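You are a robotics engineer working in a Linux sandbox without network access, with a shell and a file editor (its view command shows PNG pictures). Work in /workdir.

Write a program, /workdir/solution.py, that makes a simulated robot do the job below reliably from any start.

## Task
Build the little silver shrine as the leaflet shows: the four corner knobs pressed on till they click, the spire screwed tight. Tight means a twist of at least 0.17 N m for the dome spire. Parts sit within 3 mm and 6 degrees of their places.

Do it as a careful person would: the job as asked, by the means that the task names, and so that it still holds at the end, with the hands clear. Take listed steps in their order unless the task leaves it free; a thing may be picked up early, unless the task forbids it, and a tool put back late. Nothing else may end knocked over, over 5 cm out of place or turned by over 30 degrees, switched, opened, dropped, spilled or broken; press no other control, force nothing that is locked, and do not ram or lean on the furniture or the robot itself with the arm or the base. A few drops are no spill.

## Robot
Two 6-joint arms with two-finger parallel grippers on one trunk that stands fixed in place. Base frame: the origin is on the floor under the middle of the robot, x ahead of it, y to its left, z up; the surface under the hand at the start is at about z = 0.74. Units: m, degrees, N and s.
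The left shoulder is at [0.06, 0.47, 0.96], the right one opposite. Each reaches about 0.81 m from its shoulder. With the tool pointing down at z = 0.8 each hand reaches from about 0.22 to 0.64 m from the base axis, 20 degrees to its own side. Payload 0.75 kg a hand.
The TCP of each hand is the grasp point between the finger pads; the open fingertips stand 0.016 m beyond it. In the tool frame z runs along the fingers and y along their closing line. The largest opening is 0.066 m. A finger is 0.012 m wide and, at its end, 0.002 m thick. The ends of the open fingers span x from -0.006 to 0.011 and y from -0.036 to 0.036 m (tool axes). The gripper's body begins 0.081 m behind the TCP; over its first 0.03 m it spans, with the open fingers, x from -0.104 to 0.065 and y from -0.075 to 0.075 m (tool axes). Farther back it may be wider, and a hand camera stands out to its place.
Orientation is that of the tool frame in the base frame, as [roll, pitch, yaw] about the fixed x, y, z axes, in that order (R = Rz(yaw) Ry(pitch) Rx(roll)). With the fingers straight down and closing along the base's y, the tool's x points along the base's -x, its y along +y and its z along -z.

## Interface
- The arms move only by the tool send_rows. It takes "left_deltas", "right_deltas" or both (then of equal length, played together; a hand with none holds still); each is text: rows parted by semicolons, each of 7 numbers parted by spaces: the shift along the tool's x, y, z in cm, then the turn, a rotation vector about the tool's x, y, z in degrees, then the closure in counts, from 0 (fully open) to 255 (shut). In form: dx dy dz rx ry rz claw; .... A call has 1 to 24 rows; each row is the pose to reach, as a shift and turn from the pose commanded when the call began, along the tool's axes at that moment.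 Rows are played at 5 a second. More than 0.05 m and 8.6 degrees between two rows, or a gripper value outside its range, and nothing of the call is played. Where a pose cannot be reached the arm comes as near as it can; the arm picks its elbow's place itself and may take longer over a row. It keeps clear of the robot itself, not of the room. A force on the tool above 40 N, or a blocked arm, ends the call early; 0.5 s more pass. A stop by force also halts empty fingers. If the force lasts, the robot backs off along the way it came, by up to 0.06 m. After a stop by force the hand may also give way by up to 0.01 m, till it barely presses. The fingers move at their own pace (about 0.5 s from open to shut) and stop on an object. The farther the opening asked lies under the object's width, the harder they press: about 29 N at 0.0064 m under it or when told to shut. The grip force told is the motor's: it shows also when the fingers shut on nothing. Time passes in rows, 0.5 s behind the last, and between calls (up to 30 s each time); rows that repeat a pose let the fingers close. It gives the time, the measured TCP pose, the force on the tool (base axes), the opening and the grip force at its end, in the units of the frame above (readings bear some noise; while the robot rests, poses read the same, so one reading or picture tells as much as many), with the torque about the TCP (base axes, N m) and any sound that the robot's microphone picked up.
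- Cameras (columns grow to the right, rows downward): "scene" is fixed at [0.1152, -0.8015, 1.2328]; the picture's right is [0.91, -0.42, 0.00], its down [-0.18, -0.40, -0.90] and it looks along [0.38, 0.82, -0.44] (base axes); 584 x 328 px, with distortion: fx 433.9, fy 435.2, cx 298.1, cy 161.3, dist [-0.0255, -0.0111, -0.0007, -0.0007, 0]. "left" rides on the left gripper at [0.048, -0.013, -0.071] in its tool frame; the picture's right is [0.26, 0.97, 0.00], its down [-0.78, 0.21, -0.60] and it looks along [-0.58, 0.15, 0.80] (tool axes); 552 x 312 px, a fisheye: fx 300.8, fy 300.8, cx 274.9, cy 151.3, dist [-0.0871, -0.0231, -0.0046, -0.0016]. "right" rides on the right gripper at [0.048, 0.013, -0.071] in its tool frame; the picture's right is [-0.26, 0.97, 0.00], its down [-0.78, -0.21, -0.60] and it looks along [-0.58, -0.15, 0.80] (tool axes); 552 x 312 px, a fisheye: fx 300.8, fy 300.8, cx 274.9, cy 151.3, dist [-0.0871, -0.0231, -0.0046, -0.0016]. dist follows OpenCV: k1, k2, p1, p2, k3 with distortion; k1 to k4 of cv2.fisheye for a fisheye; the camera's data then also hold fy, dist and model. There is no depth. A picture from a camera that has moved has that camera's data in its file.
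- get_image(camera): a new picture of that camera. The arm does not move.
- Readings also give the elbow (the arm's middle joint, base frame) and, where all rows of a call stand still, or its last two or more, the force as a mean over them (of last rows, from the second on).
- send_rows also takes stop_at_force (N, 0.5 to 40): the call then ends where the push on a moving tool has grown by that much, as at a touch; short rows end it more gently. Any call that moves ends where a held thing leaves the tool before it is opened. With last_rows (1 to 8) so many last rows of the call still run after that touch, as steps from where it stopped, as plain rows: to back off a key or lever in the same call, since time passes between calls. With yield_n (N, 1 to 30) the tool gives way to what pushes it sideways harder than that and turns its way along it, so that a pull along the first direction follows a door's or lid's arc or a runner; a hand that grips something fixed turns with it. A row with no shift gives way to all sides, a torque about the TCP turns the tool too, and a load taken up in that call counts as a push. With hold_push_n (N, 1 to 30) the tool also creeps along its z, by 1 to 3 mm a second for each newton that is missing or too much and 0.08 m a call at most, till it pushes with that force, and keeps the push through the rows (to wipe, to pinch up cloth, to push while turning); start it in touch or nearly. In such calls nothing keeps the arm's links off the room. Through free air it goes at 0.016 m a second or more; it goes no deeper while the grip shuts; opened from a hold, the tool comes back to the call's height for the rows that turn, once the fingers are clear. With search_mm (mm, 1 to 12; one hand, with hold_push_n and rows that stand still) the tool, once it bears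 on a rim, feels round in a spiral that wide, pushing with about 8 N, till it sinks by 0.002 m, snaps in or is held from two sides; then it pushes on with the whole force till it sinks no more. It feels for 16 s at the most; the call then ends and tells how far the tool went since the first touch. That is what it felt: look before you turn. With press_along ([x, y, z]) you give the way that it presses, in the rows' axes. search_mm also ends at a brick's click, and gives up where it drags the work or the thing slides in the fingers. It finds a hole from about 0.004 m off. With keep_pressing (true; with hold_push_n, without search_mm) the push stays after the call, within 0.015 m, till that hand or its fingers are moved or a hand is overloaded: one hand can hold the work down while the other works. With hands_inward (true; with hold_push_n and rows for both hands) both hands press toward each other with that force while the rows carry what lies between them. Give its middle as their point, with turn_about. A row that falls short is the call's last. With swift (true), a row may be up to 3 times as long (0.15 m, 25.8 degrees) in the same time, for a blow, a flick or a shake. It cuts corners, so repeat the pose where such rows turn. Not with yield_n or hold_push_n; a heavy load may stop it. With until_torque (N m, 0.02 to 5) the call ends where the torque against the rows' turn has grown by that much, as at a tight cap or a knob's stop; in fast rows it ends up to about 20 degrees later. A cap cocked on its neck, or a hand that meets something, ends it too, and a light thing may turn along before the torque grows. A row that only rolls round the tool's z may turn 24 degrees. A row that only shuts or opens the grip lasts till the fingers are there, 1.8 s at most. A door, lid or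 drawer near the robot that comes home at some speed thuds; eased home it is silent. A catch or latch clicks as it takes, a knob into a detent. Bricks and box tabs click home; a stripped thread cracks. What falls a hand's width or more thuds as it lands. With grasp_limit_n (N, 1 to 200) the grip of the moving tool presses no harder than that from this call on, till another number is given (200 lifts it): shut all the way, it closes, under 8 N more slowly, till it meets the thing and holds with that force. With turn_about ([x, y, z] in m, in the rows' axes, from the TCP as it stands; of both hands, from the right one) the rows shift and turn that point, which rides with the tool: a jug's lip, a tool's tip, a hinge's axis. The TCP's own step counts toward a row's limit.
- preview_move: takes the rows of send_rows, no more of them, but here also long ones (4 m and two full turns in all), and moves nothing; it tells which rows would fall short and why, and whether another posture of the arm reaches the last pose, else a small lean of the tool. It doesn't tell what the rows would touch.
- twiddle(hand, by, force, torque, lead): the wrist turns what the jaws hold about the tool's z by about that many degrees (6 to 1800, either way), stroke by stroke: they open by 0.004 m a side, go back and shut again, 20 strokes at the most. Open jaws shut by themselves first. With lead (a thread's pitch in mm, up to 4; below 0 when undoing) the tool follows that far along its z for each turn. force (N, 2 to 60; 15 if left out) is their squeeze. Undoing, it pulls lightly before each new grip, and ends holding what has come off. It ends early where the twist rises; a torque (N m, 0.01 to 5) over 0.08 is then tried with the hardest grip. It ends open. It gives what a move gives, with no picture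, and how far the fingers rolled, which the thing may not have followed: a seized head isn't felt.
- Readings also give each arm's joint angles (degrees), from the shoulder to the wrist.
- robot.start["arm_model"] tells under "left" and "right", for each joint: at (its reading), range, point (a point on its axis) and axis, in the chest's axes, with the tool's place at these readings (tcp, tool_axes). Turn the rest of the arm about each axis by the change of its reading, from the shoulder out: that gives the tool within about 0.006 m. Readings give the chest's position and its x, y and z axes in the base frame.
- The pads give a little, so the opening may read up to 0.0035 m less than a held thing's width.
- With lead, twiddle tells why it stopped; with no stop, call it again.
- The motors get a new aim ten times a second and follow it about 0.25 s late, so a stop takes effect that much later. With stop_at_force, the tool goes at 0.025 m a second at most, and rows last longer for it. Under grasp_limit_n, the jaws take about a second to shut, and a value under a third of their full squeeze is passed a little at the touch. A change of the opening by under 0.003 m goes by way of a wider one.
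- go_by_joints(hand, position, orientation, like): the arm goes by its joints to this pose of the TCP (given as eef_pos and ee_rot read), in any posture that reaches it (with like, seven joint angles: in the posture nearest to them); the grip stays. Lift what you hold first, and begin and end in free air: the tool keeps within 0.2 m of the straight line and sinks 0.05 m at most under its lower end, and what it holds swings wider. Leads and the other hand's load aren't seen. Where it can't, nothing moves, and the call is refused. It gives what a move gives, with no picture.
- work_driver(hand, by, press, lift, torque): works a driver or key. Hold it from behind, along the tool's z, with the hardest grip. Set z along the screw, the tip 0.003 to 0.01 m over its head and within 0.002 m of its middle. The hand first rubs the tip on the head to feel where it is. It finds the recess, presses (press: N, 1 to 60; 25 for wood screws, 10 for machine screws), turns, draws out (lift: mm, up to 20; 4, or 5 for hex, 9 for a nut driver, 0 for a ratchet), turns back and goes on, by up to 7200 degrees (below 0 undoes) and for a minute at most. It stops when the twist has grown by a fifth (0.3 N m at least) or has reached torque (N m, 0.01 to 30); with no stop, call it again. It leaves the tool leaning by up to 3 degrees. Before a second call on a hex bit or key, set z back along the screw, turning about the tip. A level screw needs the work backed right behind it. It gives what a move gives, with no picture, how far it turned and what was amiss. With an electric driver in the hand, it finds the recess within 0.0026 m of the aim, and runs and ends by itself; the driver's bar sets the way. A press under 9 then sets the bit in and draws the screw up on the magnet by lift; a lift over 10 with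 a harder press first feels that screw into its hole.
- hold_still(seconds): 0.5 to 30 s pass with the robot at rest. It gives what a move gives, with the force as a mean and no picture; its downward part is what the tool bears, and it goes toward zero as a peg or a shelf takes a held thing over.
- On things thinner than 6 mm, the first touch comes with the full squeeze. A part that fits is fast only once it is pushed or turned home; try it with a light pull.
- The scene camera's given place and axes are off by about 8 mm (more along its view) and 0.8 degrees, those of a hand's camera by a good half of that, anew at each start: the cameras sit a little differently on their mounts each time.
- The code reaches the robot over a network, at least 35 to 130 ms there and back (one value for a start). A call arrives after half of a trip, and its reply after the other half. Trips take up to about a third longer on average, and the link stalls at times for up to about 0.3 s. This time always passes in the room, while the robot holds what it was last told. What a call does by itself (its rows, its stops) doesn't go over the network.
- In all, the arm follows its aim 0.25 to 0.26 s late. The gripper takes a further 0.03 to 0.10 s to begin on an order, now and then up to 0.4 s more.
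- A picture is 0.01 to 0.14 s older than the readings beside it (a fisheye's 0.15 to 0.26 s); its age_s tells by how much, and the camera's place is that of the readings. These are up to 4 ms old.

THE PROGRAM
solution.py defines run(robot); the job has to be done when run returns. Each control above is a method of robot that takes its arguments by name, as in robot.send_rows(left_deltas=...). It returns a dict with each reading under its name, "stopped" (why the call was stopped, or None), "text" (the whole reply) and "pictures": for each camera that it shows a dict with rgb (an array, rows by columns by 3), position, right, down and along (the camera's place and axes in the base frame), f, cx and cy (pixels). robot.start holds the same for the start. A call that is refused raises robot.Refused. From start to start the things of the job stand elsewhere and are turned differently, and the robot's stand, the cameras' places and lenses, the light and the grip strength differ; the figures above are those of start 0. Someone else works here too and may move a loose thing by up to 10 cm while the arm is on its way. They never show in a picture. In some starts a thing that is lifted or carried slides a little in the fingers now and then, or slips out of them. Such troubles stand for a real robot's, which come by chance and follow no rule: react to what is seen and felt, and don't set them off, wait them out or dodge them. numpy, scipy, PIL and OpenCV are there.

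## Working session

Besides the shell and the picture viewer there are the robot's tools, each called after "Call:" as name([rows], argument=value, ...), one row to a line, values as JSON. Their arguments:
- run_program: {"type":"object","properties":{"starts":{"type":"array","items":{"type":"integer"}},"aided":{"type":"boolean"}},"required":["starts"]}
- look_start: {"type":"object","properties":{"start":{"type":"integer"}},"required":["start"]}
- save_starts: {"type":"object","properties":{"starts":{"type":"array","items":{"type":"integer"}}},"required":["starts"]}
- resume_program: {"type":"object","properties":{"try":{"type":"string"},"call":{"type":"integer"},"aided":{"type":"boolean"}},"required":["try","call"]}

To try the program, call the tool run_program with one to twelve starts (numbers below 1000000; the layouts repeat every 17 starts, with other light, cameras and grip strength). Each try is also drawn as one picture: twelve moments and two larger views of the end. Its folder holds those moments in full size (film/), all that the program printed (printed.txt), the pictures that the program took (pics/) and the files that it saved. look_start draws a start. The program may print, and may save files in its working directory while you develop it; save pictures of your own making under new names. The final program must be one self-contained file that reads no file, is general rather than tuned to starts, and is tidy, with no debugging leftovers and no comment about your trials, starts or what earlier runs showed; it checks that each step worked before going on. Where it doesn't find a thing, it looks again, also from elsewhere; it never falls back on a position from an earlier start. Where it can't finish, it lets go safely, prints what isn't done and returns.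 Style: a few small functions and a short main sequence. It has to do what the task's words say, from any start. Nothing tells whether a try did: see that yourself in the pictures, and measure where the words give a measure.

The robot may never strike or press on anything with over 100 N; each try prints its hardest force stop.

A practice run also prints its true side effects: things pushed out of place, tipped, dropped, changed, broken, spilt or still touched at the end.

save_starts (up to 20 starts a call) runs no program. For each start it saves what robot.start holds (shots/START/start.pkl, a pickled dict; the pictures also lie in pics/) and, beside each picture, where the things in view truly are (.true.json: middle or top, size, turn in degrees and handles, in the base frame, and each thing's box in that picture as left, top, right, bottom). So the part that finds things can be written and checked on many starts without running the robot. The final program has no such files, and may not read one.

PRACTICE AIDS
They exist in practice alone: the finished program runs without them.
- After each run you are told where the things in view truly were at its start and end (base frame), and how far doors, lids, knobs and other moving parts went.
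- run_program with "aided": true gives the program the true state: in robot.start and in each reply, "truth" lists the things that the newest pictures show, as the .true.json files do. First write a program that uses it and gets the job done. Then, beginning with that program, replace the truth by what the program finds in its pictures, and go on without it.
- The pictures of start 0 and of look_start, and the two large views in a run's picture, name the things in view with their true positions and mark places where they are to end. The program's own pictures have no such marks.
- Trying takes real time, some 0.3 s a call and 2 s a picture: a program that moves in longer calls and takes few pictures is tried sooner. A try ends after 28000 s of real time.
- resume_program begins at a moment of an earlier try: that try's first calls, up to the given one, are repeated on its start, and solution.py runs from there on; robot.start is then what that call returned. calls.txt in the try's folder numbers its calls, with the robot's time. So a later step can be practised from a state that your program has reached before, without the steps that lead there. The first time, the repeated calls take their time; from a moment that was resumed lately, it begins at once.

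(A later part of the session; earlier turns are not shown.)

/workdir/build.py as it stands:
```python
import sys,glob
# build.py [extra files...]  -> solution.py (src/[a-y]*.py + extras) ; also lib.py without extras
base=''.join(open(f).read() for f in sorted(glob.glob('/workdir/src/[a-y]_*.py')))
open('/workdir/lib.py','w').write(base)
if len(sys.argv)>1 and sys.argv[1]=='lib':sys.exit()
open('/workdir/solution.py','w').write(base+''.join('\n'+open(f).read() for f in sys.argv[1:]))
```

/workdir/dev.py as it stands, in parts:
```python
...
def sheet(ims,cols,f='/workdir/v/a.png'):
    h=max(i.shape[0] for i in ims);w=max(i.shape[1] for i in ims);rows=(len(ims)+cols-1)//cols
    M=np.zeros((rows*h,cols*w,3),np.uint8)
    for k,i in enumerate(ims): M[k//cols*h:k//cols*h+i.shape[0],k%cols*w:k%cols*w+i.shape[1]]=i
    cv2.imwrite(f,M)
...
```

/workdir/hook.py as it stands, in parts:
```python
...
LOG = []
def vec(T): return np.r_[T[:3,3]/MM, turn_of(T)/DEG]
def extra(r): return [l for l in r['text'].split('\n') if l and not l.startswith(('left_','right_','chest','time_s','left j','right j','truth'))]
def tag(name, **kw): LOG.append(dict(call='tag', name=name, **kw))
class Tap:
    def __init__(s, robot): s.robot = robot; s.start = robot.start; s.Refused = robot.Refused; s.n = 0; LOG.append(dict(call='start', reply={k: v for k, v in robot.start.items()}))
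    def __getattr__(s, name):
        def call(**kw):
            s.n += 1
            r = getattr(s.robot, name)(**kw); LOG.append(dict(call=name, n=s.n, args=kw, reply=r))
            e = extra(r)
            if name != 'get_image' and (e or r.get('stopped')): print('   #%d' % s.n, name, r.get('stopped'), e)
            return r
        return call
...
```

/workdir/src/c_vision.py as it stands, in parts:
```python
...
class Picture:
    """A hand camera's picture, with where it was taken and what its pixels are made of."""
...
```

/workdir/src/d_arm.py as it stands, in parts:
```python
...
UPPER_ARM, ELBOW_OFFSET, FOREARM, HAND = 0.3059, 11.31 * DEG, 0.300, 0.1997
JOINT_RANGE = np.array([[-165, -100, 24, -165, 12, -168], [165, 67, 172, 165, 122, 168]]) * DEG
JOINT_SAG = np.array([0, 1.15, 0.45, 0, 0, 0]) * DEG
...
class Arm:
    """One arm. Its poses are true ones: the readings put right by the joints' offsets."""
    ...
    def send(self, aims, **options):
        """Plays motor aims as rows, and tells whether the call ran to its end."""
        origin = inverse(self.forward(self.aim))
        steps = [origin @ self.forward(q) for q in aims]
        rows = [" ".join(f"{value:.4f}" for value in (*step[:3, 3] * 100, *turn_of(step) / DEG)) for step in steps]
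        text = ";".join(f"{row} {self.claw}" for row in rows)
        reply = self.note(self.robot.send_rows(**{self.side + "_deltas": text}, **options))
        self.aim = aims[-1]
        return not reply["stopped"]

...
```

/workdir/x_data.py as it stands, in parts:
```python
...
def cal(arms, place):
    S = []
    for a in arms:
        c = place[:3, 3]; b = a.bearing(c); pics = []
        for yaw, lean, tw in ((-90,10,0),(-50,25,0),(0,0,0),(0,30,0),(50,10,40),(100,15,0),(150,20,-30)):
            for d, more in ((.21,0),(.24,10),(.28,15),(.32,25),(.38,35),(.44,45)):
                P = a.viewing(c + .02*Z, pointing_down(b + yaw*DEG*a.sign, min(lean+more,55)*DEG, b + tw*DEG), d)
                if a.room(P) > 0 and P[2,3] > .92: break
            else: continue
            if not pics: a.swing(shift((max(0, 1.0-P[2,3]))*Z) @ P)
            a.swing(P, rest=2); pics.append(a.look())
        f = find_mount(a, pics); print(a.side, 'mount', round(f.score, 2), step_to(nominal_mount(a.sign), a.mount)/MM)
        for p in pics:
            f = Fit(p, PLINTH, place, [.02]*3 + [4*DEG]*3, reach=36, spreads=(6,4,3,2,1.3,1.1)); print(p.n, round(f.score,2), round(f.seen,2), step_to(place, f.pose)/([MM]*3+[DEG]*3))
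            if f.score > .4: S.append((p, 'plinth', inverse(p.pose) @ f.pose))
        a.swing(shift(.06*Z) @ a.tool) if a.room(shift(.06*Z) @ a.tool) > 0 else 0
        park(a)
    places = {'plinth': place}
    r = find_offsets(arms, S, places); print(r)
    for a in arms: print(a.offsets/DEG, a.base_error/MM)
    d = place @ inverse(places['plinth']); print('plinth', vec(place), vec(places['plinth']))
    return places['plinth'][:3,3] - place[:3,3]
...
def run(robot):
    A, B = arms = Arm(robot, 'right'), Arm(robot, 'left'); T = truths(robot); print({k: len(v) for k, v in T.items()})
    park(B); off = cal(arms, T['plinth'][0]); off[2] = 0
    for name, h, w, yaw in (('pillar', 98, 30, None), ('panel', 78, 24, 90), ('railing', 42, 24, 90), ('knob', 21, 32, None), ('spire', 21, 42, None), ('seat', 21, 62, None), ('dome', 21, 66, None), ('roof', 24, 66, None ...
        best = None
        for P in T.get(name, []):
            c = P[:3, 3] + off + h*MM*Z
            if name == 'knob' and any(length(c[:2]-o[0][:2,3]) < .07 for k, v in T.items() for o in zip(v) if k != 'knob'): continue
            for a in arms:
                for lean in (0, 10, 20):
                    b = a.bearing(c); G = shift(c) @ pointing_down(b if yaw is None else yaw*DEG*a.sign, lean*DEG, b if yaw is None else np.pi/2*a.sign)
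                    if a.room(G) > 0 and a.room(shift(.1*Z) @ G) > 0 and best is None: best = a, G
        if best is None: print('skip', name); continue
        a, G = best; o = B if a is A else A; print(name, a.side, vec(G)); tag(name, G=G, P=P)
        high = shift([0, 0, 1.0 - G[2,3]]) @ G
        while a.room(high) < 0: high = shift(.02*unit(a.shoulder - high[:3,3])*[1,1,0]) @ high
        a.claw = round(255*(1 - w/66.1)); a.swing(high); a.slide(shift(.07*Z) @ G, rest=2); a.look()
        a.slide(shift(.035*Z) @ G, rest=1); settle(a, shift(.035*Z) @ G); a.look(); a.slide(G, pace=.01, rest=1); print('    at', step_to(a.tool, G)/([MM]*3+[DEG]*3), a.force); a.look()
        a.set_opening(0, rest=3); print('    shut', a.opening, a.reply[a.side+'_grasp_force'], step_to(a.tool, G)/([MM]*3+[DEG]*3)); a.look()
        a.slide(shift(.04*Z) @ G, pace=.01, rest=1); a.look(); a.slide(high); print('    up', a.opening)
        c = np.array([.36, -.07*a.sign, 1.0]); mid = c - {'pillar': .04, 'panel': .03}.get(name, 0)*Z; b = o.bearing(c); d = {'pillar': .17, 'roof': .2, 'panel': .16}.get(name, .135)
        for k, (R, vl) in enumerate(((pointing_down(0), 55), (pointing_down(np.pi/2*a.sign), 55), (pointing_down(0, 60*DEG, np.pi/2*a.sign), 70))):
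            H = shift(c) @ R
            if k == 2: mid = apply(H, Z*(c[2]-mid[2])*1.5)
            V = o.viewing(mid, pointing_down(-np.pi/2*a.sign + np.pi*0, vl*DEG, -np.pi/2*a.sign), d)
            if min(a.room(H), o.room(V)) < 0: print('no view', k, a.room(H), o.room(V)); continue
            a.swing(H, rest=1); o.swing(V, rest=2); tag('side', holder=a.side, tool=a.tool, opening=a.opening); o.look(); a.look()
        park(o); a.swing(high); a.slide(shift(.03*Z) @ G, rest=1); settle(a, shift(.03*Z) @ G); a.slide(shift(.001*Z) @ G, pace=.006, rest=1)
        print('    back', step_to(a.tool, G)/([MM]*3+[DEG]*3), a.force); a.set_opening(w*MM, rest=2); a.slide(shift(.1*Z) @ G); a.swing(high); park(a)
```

```bash
cd /workdir; export OMP_NUM_THREADS=1; ls -la runs/00[456]*/log.pkl | head -20; rm -f plinthV.pkl truecam.pkl; python3 - <<'E'
s=open('hook.py').read()
s=s.replace("r = getattr(s.robot, name)(**kw); LOG.append(dict(call=name, n=s.n, args=kw, reply=r))","r = getattr(s.robot, name)(**kw); LOG.append(dict(call=name, n=s.n, args=kw, reply=slim(r, s.n)))")
s=s.replace("reply={k: v for k, v in robot.start.items()}","reply=slim(robot.start, 0)")
s=s.replace("class Tap:","""def slim(r, n):
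    r = dict(r); r['pictures'] = {k: dict(v) for k, v in r.get('pictures', {}).items()}
    for k, v in r['pictures'].items(): cv2.imwrite('p%04d_%s.png' % (n, k), np.asarray(v.pop('rgb'), np.uint8)[..., ::-1])
    return r
class Tap:""")
s=s.replace("'truth'))]","'truth','stops so far','stopped in'))]")
open('hook.py','w').write(s)
s=open('src/d_arm.py').read()
s=s.replace("        self.aim = aims[-1]\n        return not","        self.aim = self.q if reply[\"stopped\"] else aims[-1]\n        return not")
s=s.replace("[[-165, -100, 24,","[[-165, -100, 34,")
open('src/d_arm.py','w').write(s)
s=open('x_data.py').read()
s=s.replace("""            for a in arms:
                for lean in (0, 10, 20):
""","""            for lean in (0, 10, 20):
                for a in arms:
""").replace("c = np.array([.36, -.07*a.sign, 1.0])","c = np.array([.36, -.08*a.sign, 1.0])")
open('x_data.py','w').write(s)
E
cat >> dev.py <<'E'
class Run:
    def __init__(s,name):
        s.dir=glob.glob(f'/workdir/runs/{name}')[0];s.L=pickle.load(open(s.dir+'/log.pkl','rb'));s.start=s.L[0]['reply'];s.arms={h:Arm(s,h) for h in('right','left')}
        s.P={l['n']:l for l in s.L if l['call']=='get_image' and 'side' in l};s.final()
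    def final(s):
        for l in s.P.values():a=s.arms[l['side']];a.offsets,a.base_error,a.mount=l['offsets'],l['base'],l['mount']
    def pic(s,n):
        l=s.P[n];a=s.arms[l['side']];a.q,a.opening=l['q'],l['opening'];d=dict(l['reply']['pictures'][l['side']]);d['rgb']=cv2.imread(s.dir+'/p%04d_%s.png'%(n,l['side']))[...,::-1];p=Picture(d,a);p.n=n;return p
    def tagged(s):
        out=[];t=None
        for l in s.L:
            if l['call']=='tag':t=l;out.append((l,[]))
            elif l['call']=='get_image' and out:out[-1][1].append(l['n'])
        return out
E
cat > sh.py <<'E'
# sh.py run cols scale n[:x0,y0,x1,y1]...
import sys;from dev import *
d=glob.glob(f'/workdir/runs/{sys.argv[1]}')[0];ims=[]
for k in sys.argv[4:]:
    k=k.split(':');i=cv2.imread(glob.glob(d+'/p%04d_*.png'%int(k[0]))[0])
    if len(k)>1: x0,y0,x1,y1=map(int,k[1].split(','));i=i[y0:y1,x0:x1]
    i=cv2.resize(i,None,fx=float(sys.argv[3]),fy=float(sys.argv[3]),interpolation=cv2.INTER_CUBIC);cv2.putText(i,k[0],(3,14),0,0.5,(0,255,255),1);ims.append(i)
sheet(ims,int(sys.argv[2]))
E
python3 build.py hook.py x_data.py; for s in 8 9; do python3 dry.py $s | grep -v '^    ' | grep -v '^[0-9]\|^ \[' | tail -11; done; rm -f /tmp/p0*.png
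```

```text
-rw-r--r-- 1 agent agent   196057 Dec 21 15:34 runs/004_start20/log.pkl
-rw-r--r-- 1 agent agent   196348 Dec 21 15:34 runs/004_start3/log.pkl
-rw-r--r-- 1 agent agent 21531791 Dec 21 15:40 runs/005_start20/log.pkl
-rw-r--r-- 1 agent agent 21530552 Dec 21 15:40 runs/005_start3/log.pkl
-rw-r--r-- 1 agent agent 21529577 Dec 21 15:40 runs/005_start37/log.pkl
-rw-r--r-- 1 agent agent 21533293 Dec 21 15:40 runs/005_start54/log.pkl
plinth [ 395. -150.  752.    0.    0.  -90.] [ 395. -150.  752.    0.    0.  -90.]
pillar right [ 325.   -350.    851.    -37.98  175.95    0.  ]
panel right [ 515.   -290.    831.   -127.28  127.28    0.  ]
railing right [ 530.   -385.    795.   -127.28  127.28    0.  ]
knob right [ 266.   -439.    773.    -13.43  179.5     0.  ]
skip spire
seat right [ 500.   -181.    773.    -51.57  172.45    0.  ]
dome left [265.   134.   773.    88.11 156.96  -0.  ]
roof left [454.    62.   776.    70.33 165.69  -0.  ]
cpu 8.1 calls 297
time 480.8999999999983
plinth [ 441.72  -95.83  752.     -0.     -0.   -169.  ] [ 441.72  -95.83  752.     -0.     -0.   -169.  ]
pillar right [ 325.   -350.    851.    -37.94  175.96    0.  ]
panel right [ 515.   -290.    831.   -127.28  127.28    0.  ]
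railing right [ 530.   -385.    795.   -127.28  127.28    0.  ]
knob right [ 287.   -202.    773.    -75.66  163.33    0.  ]
spire right [274.   -96.   773.   -90.28 155.72   0.  ]
seat left [378.   123.   773.    72.49 164.76  -0.  ]
dome right [290.    10.   773.   -95.9  152.33   0.  ]
roof left [475.    85.   776.    65.76 167.56  -0.  ]
cpu 8.8 calls 334
time 545.0999999999988
```

Call:
run_program(starts=[8,9], aided=true)

```text
start 8: the program ran to its end; ended at 531 s after 326 calls; force stops 0; side effects: none; picture: runs/008_start8/film.png
truly, at the start (base frame, m): shrine plinth middle [0.386, -0.15, 0.771], turned -90.0 degrees; lotus seat middle [0.5, -0.181, 0.762], turned -78.0 degrees; arched panel middle [0.515, -0.29, 0.796], turned -90.0 degrees; side railing middle [0.53, -0.385, 0.775], turned -90.0 degrees; side railing middle [0.54, -0.035, 0.775], turned -90.0 degrees; shrine pillar middle [0.325, -0.29, 0.81], turned -90.0 degrees; shrine pillar middle [0.325, -0.35, 0.81], turned -90.0 degrees; shrine pillar middle [0.395, -0.29, 0.81], turned -90.0 degrees; shrine pillar middle [0.395, -0.35, 0.81], turned -90.0 degrees; shrine roof middle [0.454, 0.062, 0.787], turned -4.0 degrees; fluted dome middle [0.265, 0.134, 0.771], turned -109.0 degrees; corner knob middle [0.486, -0.24, 0.765], turned -83.0 degrees; corner knob middle [0.57, -0.395, 0.765], turned 85.0 degrees; corner knob middle [0.573, -0.14, 0.765], turned 52.0 degrees; corner knob middle [0.266, -0.439, 0.765], turned -119.0 degrees; dome spire middle [0.572, 0.063, 0.777], turned 88.0 degrees
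truly, at the end (base frame, m): shrine plinth middle [0.386, -0.15, 0.771], turned -90.0 degrees; lotus seat middle [0.498, -0.183, 0.762], turned -78.0 degrees; arched panel middle [0.515, -0.289, 0.796], turned -90.0 degrees; side railing middle [0.53, -0.386, 0.775], turned -90.0 degrees; side railing middle [0.54, -0.035, 0.775], turned -90.0 degrees; shrine pillar middle [0.325, -0.29, 0.81], turned -91.0 degrees; shrine pillar middle [0.325, -0.35, 0.81], turned -90.0 degrees; shrine pillar middle [0.395, -0.29, 0.81], turned -90.0 degrees; shrine pillar middle [0.395, -0.35, 0.81], turned -90.0 degrees; shrine roof middle [0.452, 0.061, 0.787], turned -4.0 degrees; fluted dome middle [0.268, 0.135, 0.771], turned -110.0 degrees; corner knob middle [0.486, -0.24, 0.765], turned -83.0 degrees; corner knob middle [0.57, -0.395, 0.765], turned 85.0 degrees; corner knob middle [0.574, -0.141, 0.765], turned 51.0 degrees; corner knob middle [0.266, -0.439, 0.765], turned -119.0 degrees; dome spire middle [0.571, 0.062, 0.777], turned 87.0 degrees
 513.29 -289.65  831.   -127.28  127.28    0.  ]
    settle 1 [-0.47 -0.04  0.33  0.06 -0.12 -0.06]
    at [ 0.45  0.39  1.67  0.35 -0.23 -0.09] [2.6 0.1 3.3]
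    shut 0.0025 33.4 [ 0.55  0.39  2.07  0.35 -0.23 -0.09]
    up 0.0025
    settle 2 [ 0.66 -0.14  0.83  0.06 -0.12 -0.06]
    back [ 1.15  0.28  0.98  0.05 -0.03 -0.09] [0.6 0.2 2.6]
railing right [ 528.29 -384.65  795.   -127.28  127.28    0.  ]
    settle 2 [ 0.74 -0.85  0.7  -0.14 -0.06 -0.4 ]
    at [ 0.77 -0.47  1.97  0.04  0.04 -0.13] [1.6 0.1 4. ]
    shut 0.0023 32.8 [ 1.68  0.03  4.25  0.24 -0.17 -0.24]
    up 0.0023
    settle 2 [-0.23 -0.27 -0.08 -0.23  0.15  0.29]
    back [ 0.17  0.92  0.77  0.04  0.13 -0.33] [1.3 0.7 3.2]
knob right [ 571.29 -139.65  773.    -48.19  163.4     4.22]
    settle 2 [ 3.    2.21  3.75  0.42 -0.85  0.16]
    at [ 2.22  0.98  2.41  0.06 -0.48 -0.19] [-3.8 -2.2  7.4]
    shut 0.0146 32.5 [ 0.02  2.77  2.42  0.18 -0.3  -0.26]
    up 0.0146
    settle 2 [-0.39 -0.82 -1.76 -0.38  0.06 -0.19]
    back [ 0.41  1.48  2.43  0.08 -0.12  0.14] [1.6 0.9 5.3]
spire left [570.29  63.35 773.    53.1  151.84  -9.36]
    settle 2 [ 1.37  0.25  1.66 -0.05 -0.44 -0.09]
    at [ 0.64 -1.35  0.76 -0.21 -0.08 -0.05] [-5.8  4.4  6.5]
    shut 0.0229 32.9 [0.14 0.37 0.91 0.03 0.24 0.16]
    up 0.0227
    settle 2 [-1.03  0.79 -3.88  0.29  0.18 -0.21]
    back [ 0.56 -0.22  0.91  0.19  0.   -0.13] [ 0.4 -1.1  5.8]
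seat right [ 498.29 -180.65  773.    -51.77  172.39    0.  ]
    settle 2 [-0.31 -0.4  -1.    0.08 -0.12  0.16]
    at [ 1.73  0.3   3.44  0.15 -0.08 -0.38] [0.5 0.1 2.3]
    shut 0.0405 33.0 [ 2.03 -0.5   3.54  0.23 -0.02 -0.37]
    up 0.0405
    settle 2 [-0.77  1.12  0.8   0.34  0.04  0.45]
    back [ 0.51  0.48 -2.36  0.03 -0.27 -0.07] [-1.5 -1.   7.8]
dome left [263.29 134.35 773.    88.36 156.82  -0.  ]
    settle 2 [-0.66  1.23 -0.67  0.48 -0.04  0.2 ]
    at [ 0.74 -0.23  1.81 -0.17  0.06  0.06] [-0.7 -0.2  3.6]
    shut 0.0556 33.6 [ 0.63 -0.13  2.22 -0.14  0.2   0.06]
    up 0.0556
    settle 1 [ 0.26  0.51  0.1   0.1  -0.16 -0.29]
    back [-0.87 -0.73  0.32 -0.15  0.21 -0.24] [ 0.5 -1.9  2.6]
roof left [452.29  62.35 776.    70.48 165.63  -0.  ]
    settle 2 [ 0.63  0.05  0.46 -0.15  0.01 -0.01]
    at [ 0.88 -0.44  0.89 -0.06 -0.1   0.28] [-1.9  2.9  8.9]
    shut 0.0499 32.4 [ 0.69 -0.34  0.89  0.01 -0.16  0.18]
    up 0.0499
    settle 2 [ 1.56  1.23  1.37 -0.15 -0.26 -0.4 ]
    back [ 1.97 -0.15  0.86 -0.19 -0.51  0.07] [ 3.3 -3.2 12.2]
cpu 13.1 calls 326

start 9: the program ran to its end; ended at 556 s after 333 calls; force stops 0; side effects: none; picture: runs/008_start9/film.png
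truly, at the start (base frame, m): shrine plinth middle [0.44, -0.087, 0.771], turned -169.0 degrees; lotus seat middle [0.378, 0.123, 0.762], turned 80.0 degrees; arched panel middle [0.515, -0.29, 0.796], turned -90.0 degrees; side railing middle [0.53, -0.385, 0.775], turned -90.0 degrees; side railing middle [0.54, -0.035, 0.775], turned -90.0 degrees; shrine pillar middle [0.325, -0.29, 0.81], turned -90.0 degrees; shrine pillar middle [0.325, -0.35, 0.81], turned -90.0 degrees; shrine pillar middle [0.395, -0.29, 0.81], turned -90.0 degrees; shrine pillar middle [0.395, -0.35, 0.81], turned -90.0 degrees; shrine roof middle [0.475, 0.085, 0.787], turned -90.0 degrees; fluted dome middle [0.29, 0.01, 0.771], turned 41.0 degrees; corner knob middle [0.446, -0.299, 0.765], turned 108.0 degrees; corner knob middle [0.287, -0.202, 0.765], turned 100.0 degrees; corner knob middle [0.31, -0.255, 0.765], turned -94.0 degrees; corner knob middle [0.358, -0.325, 0.765], turned -87.0 degrees; dome spire middle [0.274, -0.096, 0.777], turned -14.0 degrees
truly, at the end (base frame, m): shrine plinth middle [0.44, -0.087, 0.771], turned -169.0 degrees; lotus seat middle [0.379, 0.122, 0.762], turned 79.0 degrees; arched panel middle [0.515, -0.29, 0.796], turned -91.0 degrees; side railing middle [0.53, -0.386, 0.775], turned -90.0 degrees; side railing middle [0.54, -0.035, 0.775], turned -90.0 degrees; shrine pillar middle [0.325, -0.29, 0.81], turned -91.0 degrees; shrine pillar middle [0.325, -0.35, 0.81], turned -90.0 degrees; shrine pillar middle [0.395, -0.29, 0.81], turned -90.0 degrees; shrine pillar middle [0.395, -0.35, 0.81], turned -90.0 degrees; shrine roof middle [0.474, 0.088, 0.787], turned -89.0 degrees; fluted dome middle [0.29, 0.01, 0.771], turned 41.0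 degrees; corner knob middle [0.446, -0.299, 0.765], turned 108.0 degrees; corner knob middle [0.284, -0.203, 0.765], turned 95.0 degrees; corner knob middle [0.31, -0.255, 0.765], turned -94.0 degrees; dome spire middle [0.275, -0.094, 0.777], turned -14.0 degrees; blue work t-shirt middle [0.599, 0.29, 0.79]
.9]
panel right [ 518.93 -286.29  831.   -127.28  127.28    0.  ]
    settle 2 [ 0.13  0.18  1.45 -0.09 -0.22 -0.13]
    at [ 0.15  1.64  2.65  0.36 -0.23 -0.14] [2.  0.9 2.4]
    shut 0.0028 31.8 [-0.75  1.8   2.91  0.44  0.07  0.16]
    up 0.0026
    settle 2 [-1.84 -1.09 -0.3  -0.31  0.38  0.05]
    back [-0.76  1.62  0.92  0.36 -0.03 -0.14] [2.8 0.  3.4]
railing right [ 533.93 -381.29  795.   -127.28  127.28    0.  ]
    settle 2 [-0.49  0.42  0.53  0.07  0.2   0.21]
    at [ 0.38 -0.05  1.99 -0.09  0.09  0.11] [0.2 0.  2.2]
    shut 0.0027 32.2 [-0.81  0.12  2.25 -0.18  0.48 -0.2 ]
    up 0.0025
    settle 2 [-0.77  0.29  0.06  0.17  0.1   0.1 ]
    back [-1.24  0.51 -0.79 -0.09  0.69 -0.09] [4.8 0.7 3.1]
knob right [ 290.93 -198.29  773.    -75.52  163.39    0.  ]
    settle 2 [-1.26 -1.41 -0.6  -0.09  0.2   0.1 ]
    at [ 0.06 -1.89 -0.28 -0.25  0.32 -0.51] [1.7 1.9 3.5]
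    shut 0.0142 32.3 [ 0.44 -0.88  0.85 -0.09  0.19 -0.61]
    up 0.0142
    settle 2 [-0.91 -1.42 -1.17 -0.25  0.18  0.28]
    back [ 0.57  0.29 -1.65 -0.14 -0.02  0.  ] [1.  2.2 3.1]
spire right [277.93 -92.29 773.   -90.   155.89   0.  ]
    settle 2 [ 0.48 -0.55 -0.41 -0.11 -0.22 -0.05]
    at [ 0.43  3.01  1.9   0.61 -0.15 -0.05] [-1.3 -2.2  2.2]
    shut 0.0239 32.3 [0.17 2.18 2.36 0.25 0.04 0.04]
    up 0.0239
    settle 2 [-0.64  1.95  0.44  0.33 -0.25  0.04]
    back [-0.13  0.5   0.87  0.21 -0.04  0.05] [1.3 2.4 2.6]
seat left [381.93 126.71 773.    71.54 165.17  -0.  ]
    settle 2 [ 0.96  0.44  1.1   0.27 -0.11 -0.34]
    at [ 1.68 -2.06  2.44 -0.41 -0.05  0.36] [-0.9  1.6  7.4]
    shut 0.0391 31.6 [ 3.68 -0.06  2.77 -0.26 -0.2   0.66]
    up 0.0391
    settle 2 [-0.41  1.19  0.08  0.2   0.22 -0.02]
    back [ 2.02 -0.25  0.91  0.02 -0.04  0.27] [ 0.9 -0.6  2.1]
dome right [293.93  13.71 773.   -95.62 152.5    0.  ]
    settle 2 [ 1.49  0.59  2.17  0.3  -0.09 -0.04]
    at [ 1.18 -0.1   2.7   0.15 -0.4   0.28] [1.1 0.7 6.3]
    shut 0.0553 31.6 [ 1.89 -0.49  2.71  0.1  -0.49  0.39]
    up 0.0553
    settle 2 [ 1.73 -0.98  0.    0.21 -0.27 -0.03]
    back [ 0.58  0.27  2.39  0.51 -0.12 -0.22] [0.9 1.2 7.1]
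roof left [478.93  88.71 776.    64.96 167.87  -0.  ]
    settle 2 [-0.52  1.35  0.91  0.01 -0.28 -0.25]
    at [ 0.96  0.41  1.19 -0.09 -0.09  0.31] [0.7 0.2 8.8]
    shut 0.0497 32.1 [ 1.45  1.42  1.3  -0.03 -0.01  0.42]
    up 0.0497
    settle 2 [ 1.86 -3.26  4.9  -0.58 -0.72 -0.1 ]
    back [ 0.98 -3.16  0.95 -0.48 -0.69  0.07] [-3.5  2.7  9.4]
cpu 13.5 calls 333
```

```bash
cd /workdir; export OMP_NUM_THREADS=1; python3 - <<'E'
from dev import *
for r in('008_start8','008_start9'):
    R=Run(r);print(r,[(l['name'],ns) for l,ns in R.tagged()])
R=Run('008_start8');ims=[]
for l,ns in R.tagged():
    if l['name']=='side':
        p=R.pic(ns[0]);im=p.rgb[0:190,150:400,::-1].astype(np.uint8);im=cv2.resize(im,None,fx=1.4,fy=1.4,interpolation=cv2.INTER_CUBIC);cv2.putText(im,str(ns[0]),(3,14),0,.5,(0,255,255));ims.append(im)
sheet(ims,6)
E
```

```text
008_start8 [('pillar', [32, 34, 36, 38, 40]), ('side', [44, 45]), ('side', [48, 49]), ('side', [52, 53]), ('panel', [67, 70, 72, 74, 76]), ('side', [80, 81]), ('side', [84, 85]), ('side', [88, 89]), ('railing', [103, 108, 110, 112, 114]), ('side', [118, 119]), ('side', [122, 123]), ('side', [126, 127]), ('knob', [141, 146, 148, 150, 152]), ('side', [156, 157]), ('side', [160, 161]), ('side', [164, 165]), ('spire', [179, 184, 186, 188, 190]), ('side', [194, 195]), ('side', [198, 199]), ('side', [202, 203]), ('seat', [217, 222, 224, 226, 228]), ('side', [232, 233]), ('side', [236, 237]), ('side', [240, 241]), ('dome', [255, 260, 262, 264, 266]), ('side', [270, 271]), ('side', [274, 275]), ('side', [278, 279]), ('roof', [291, 296, 298, 300, 302]), ('side', [306, 307]), ('side', [310, 311]), ('side', [314, 315])]
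008_start9 [('pillar', [32, 37, 39, 41, 43]), ('side', [47, 48]), ('side', [51, 52]), ('side', [55, 56]), ('panel', [70, 75, 77, 79, 81]), ('side', [85, 86]), ('side', [89, 90]), ('side', [93, 94]), ('railing', [108, 113, 115, 117, 119]), ('side', [123, 124]), ('side', [127, 128]), ('side', [131, 132]), ('knob', [146, 151, 153, 155, 157]), ('side', [161, 162]), ('side', [165, 166]), ('side', [169, 170]), ('spire', [184, 189, 191, 193, 195]), ('side', [199, 200]), ('side', [203, 204]), ('side', [207, 208]), ('seat', [222, 227, 229, 231, 233]), ('side', [237, 238]), ('side', [241, 242]), ('side', [245, 246]), ('dome', [260, 265, 267, 269, 271]), ('side', [275, 276]), ('side', [279, 280]), ('side', [283, 284]), ('roof', [298, 303, 305, 307, 309]), ('side', [313, 314]), ('side', [317, 318]), ('side', [321, 322])]
```

View /workdir/v/a.png

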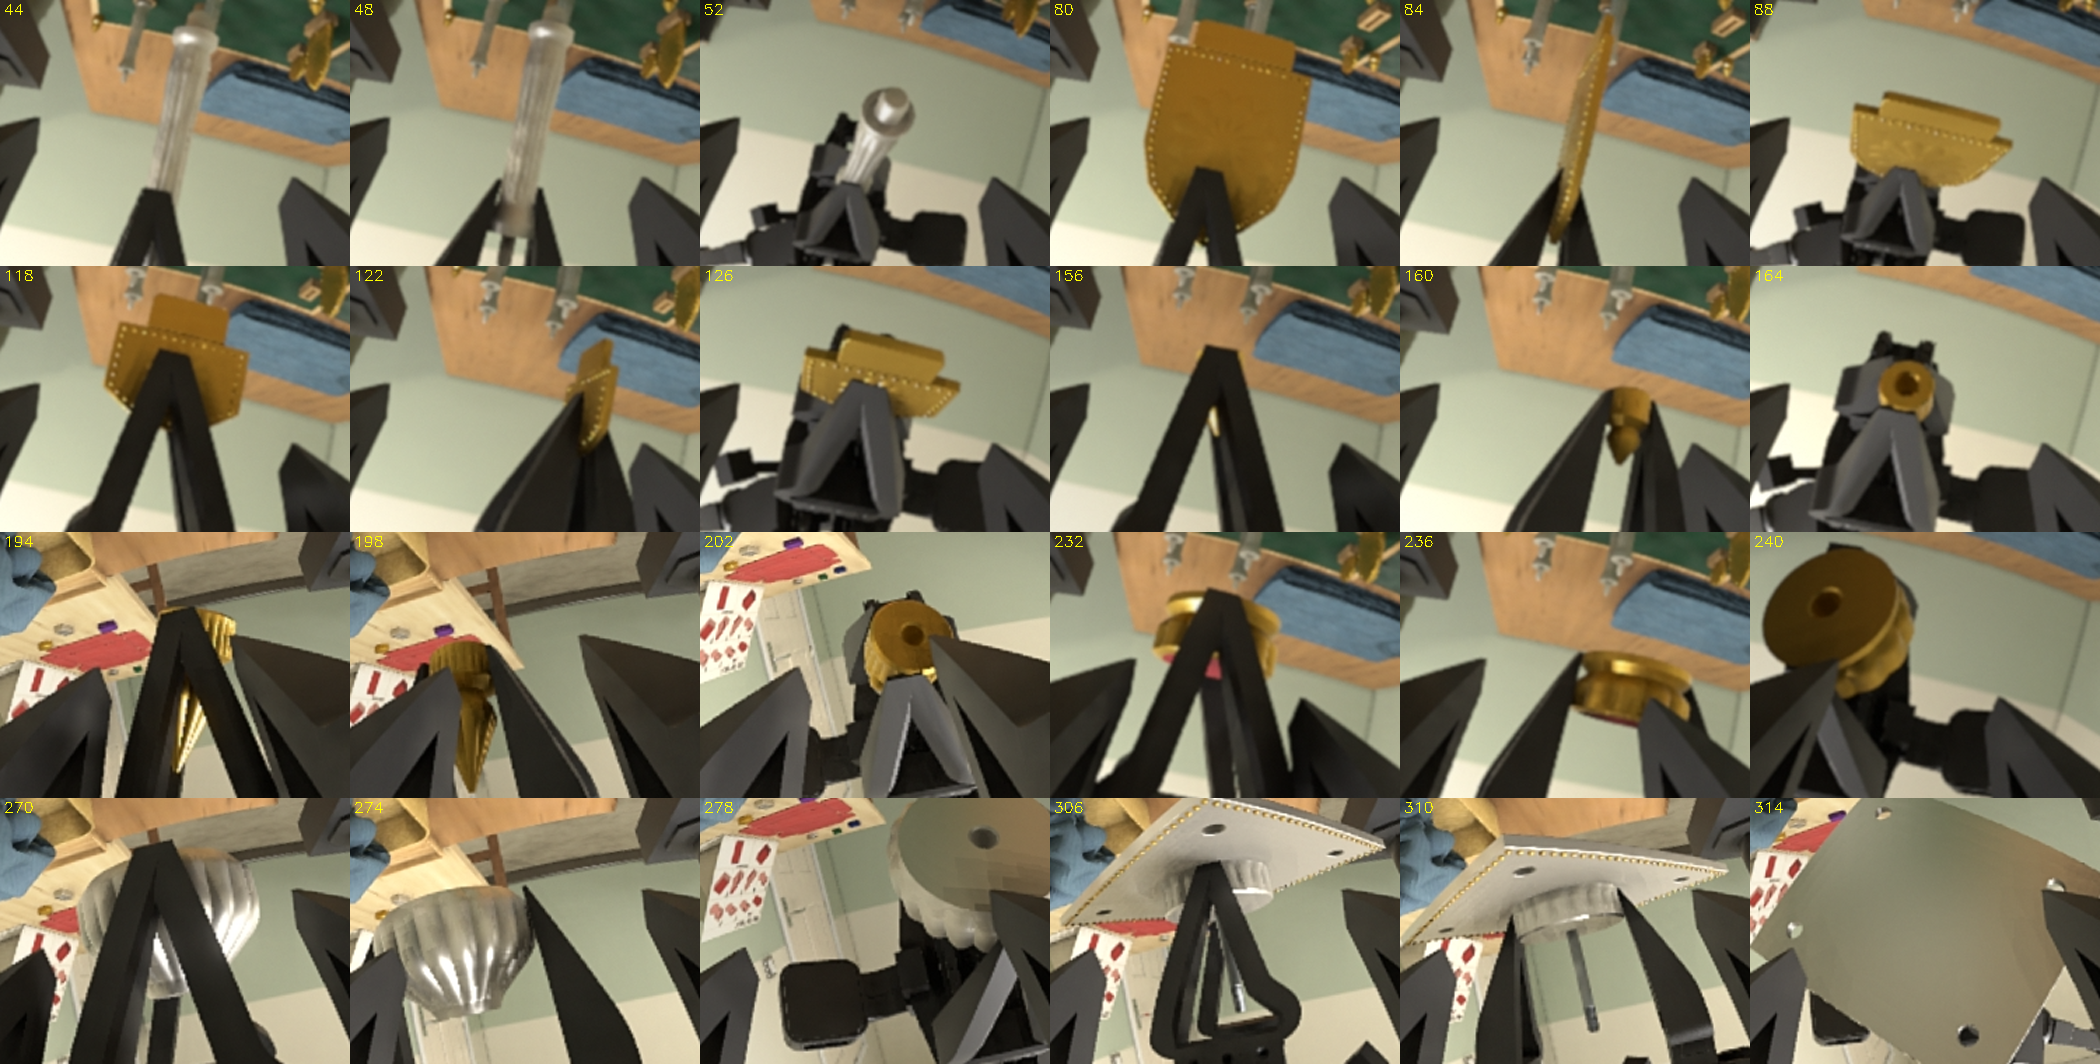

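```bash
cd /workdir; ls; wc -l src/*.py *.py
```

```text
build.py
cam0.py
dev.py
dry.py
e1.py
e2.py
e3.py
e4.py
e5.py
e6.py
e7.py
finger.pkl
fit0.py
hook.py
kin19.pkl
kin3.pkl
kin38.pkl
kin57.pkl
kin76.pkl
kin95.pkl
lib.py
lib0.py
lib1.py
m_finger.py
m_plinth.py
mont.py
pics
runs
sh.py
shots
show.py
solution.py
src
start0
t1.py
t2.py
t3.py
t4.py
t5.py
t6.py
t7.py
t8.py
tab.py
v
x_data.py
    70 src/a_geometry.py
    76 src/b_shapes.py
   191 src/c_vision.py
   123 src/d_arm.py
    14 src/e_parts.py
    47 src/f_calibration.py
     6 build.py
    19 cam0.py
    43 dev.py
    28 dry.py
    32 e1.py
    14 e2.py
    15 e3.py
    11 e4.py
    20 e5.py
    23 e6.py
    10 e7.py
   138 fit0.py
    33 hook.py
   521 lib.py
    24 lib0.py
    82 lib1.py
    53 m_finger.py
    31 m_plinth.py
    12 mont.py
     8 sh.py
    12 show.py
   620 solution.py
    12 t1.py
    21 t2.py
    13 t3.py
    20 t4.py
    12 t5.py
    18 t6.py
    13 t7.py
    45 t8.py
    11 tab.py
    64 x_data.py
  2505 total
```

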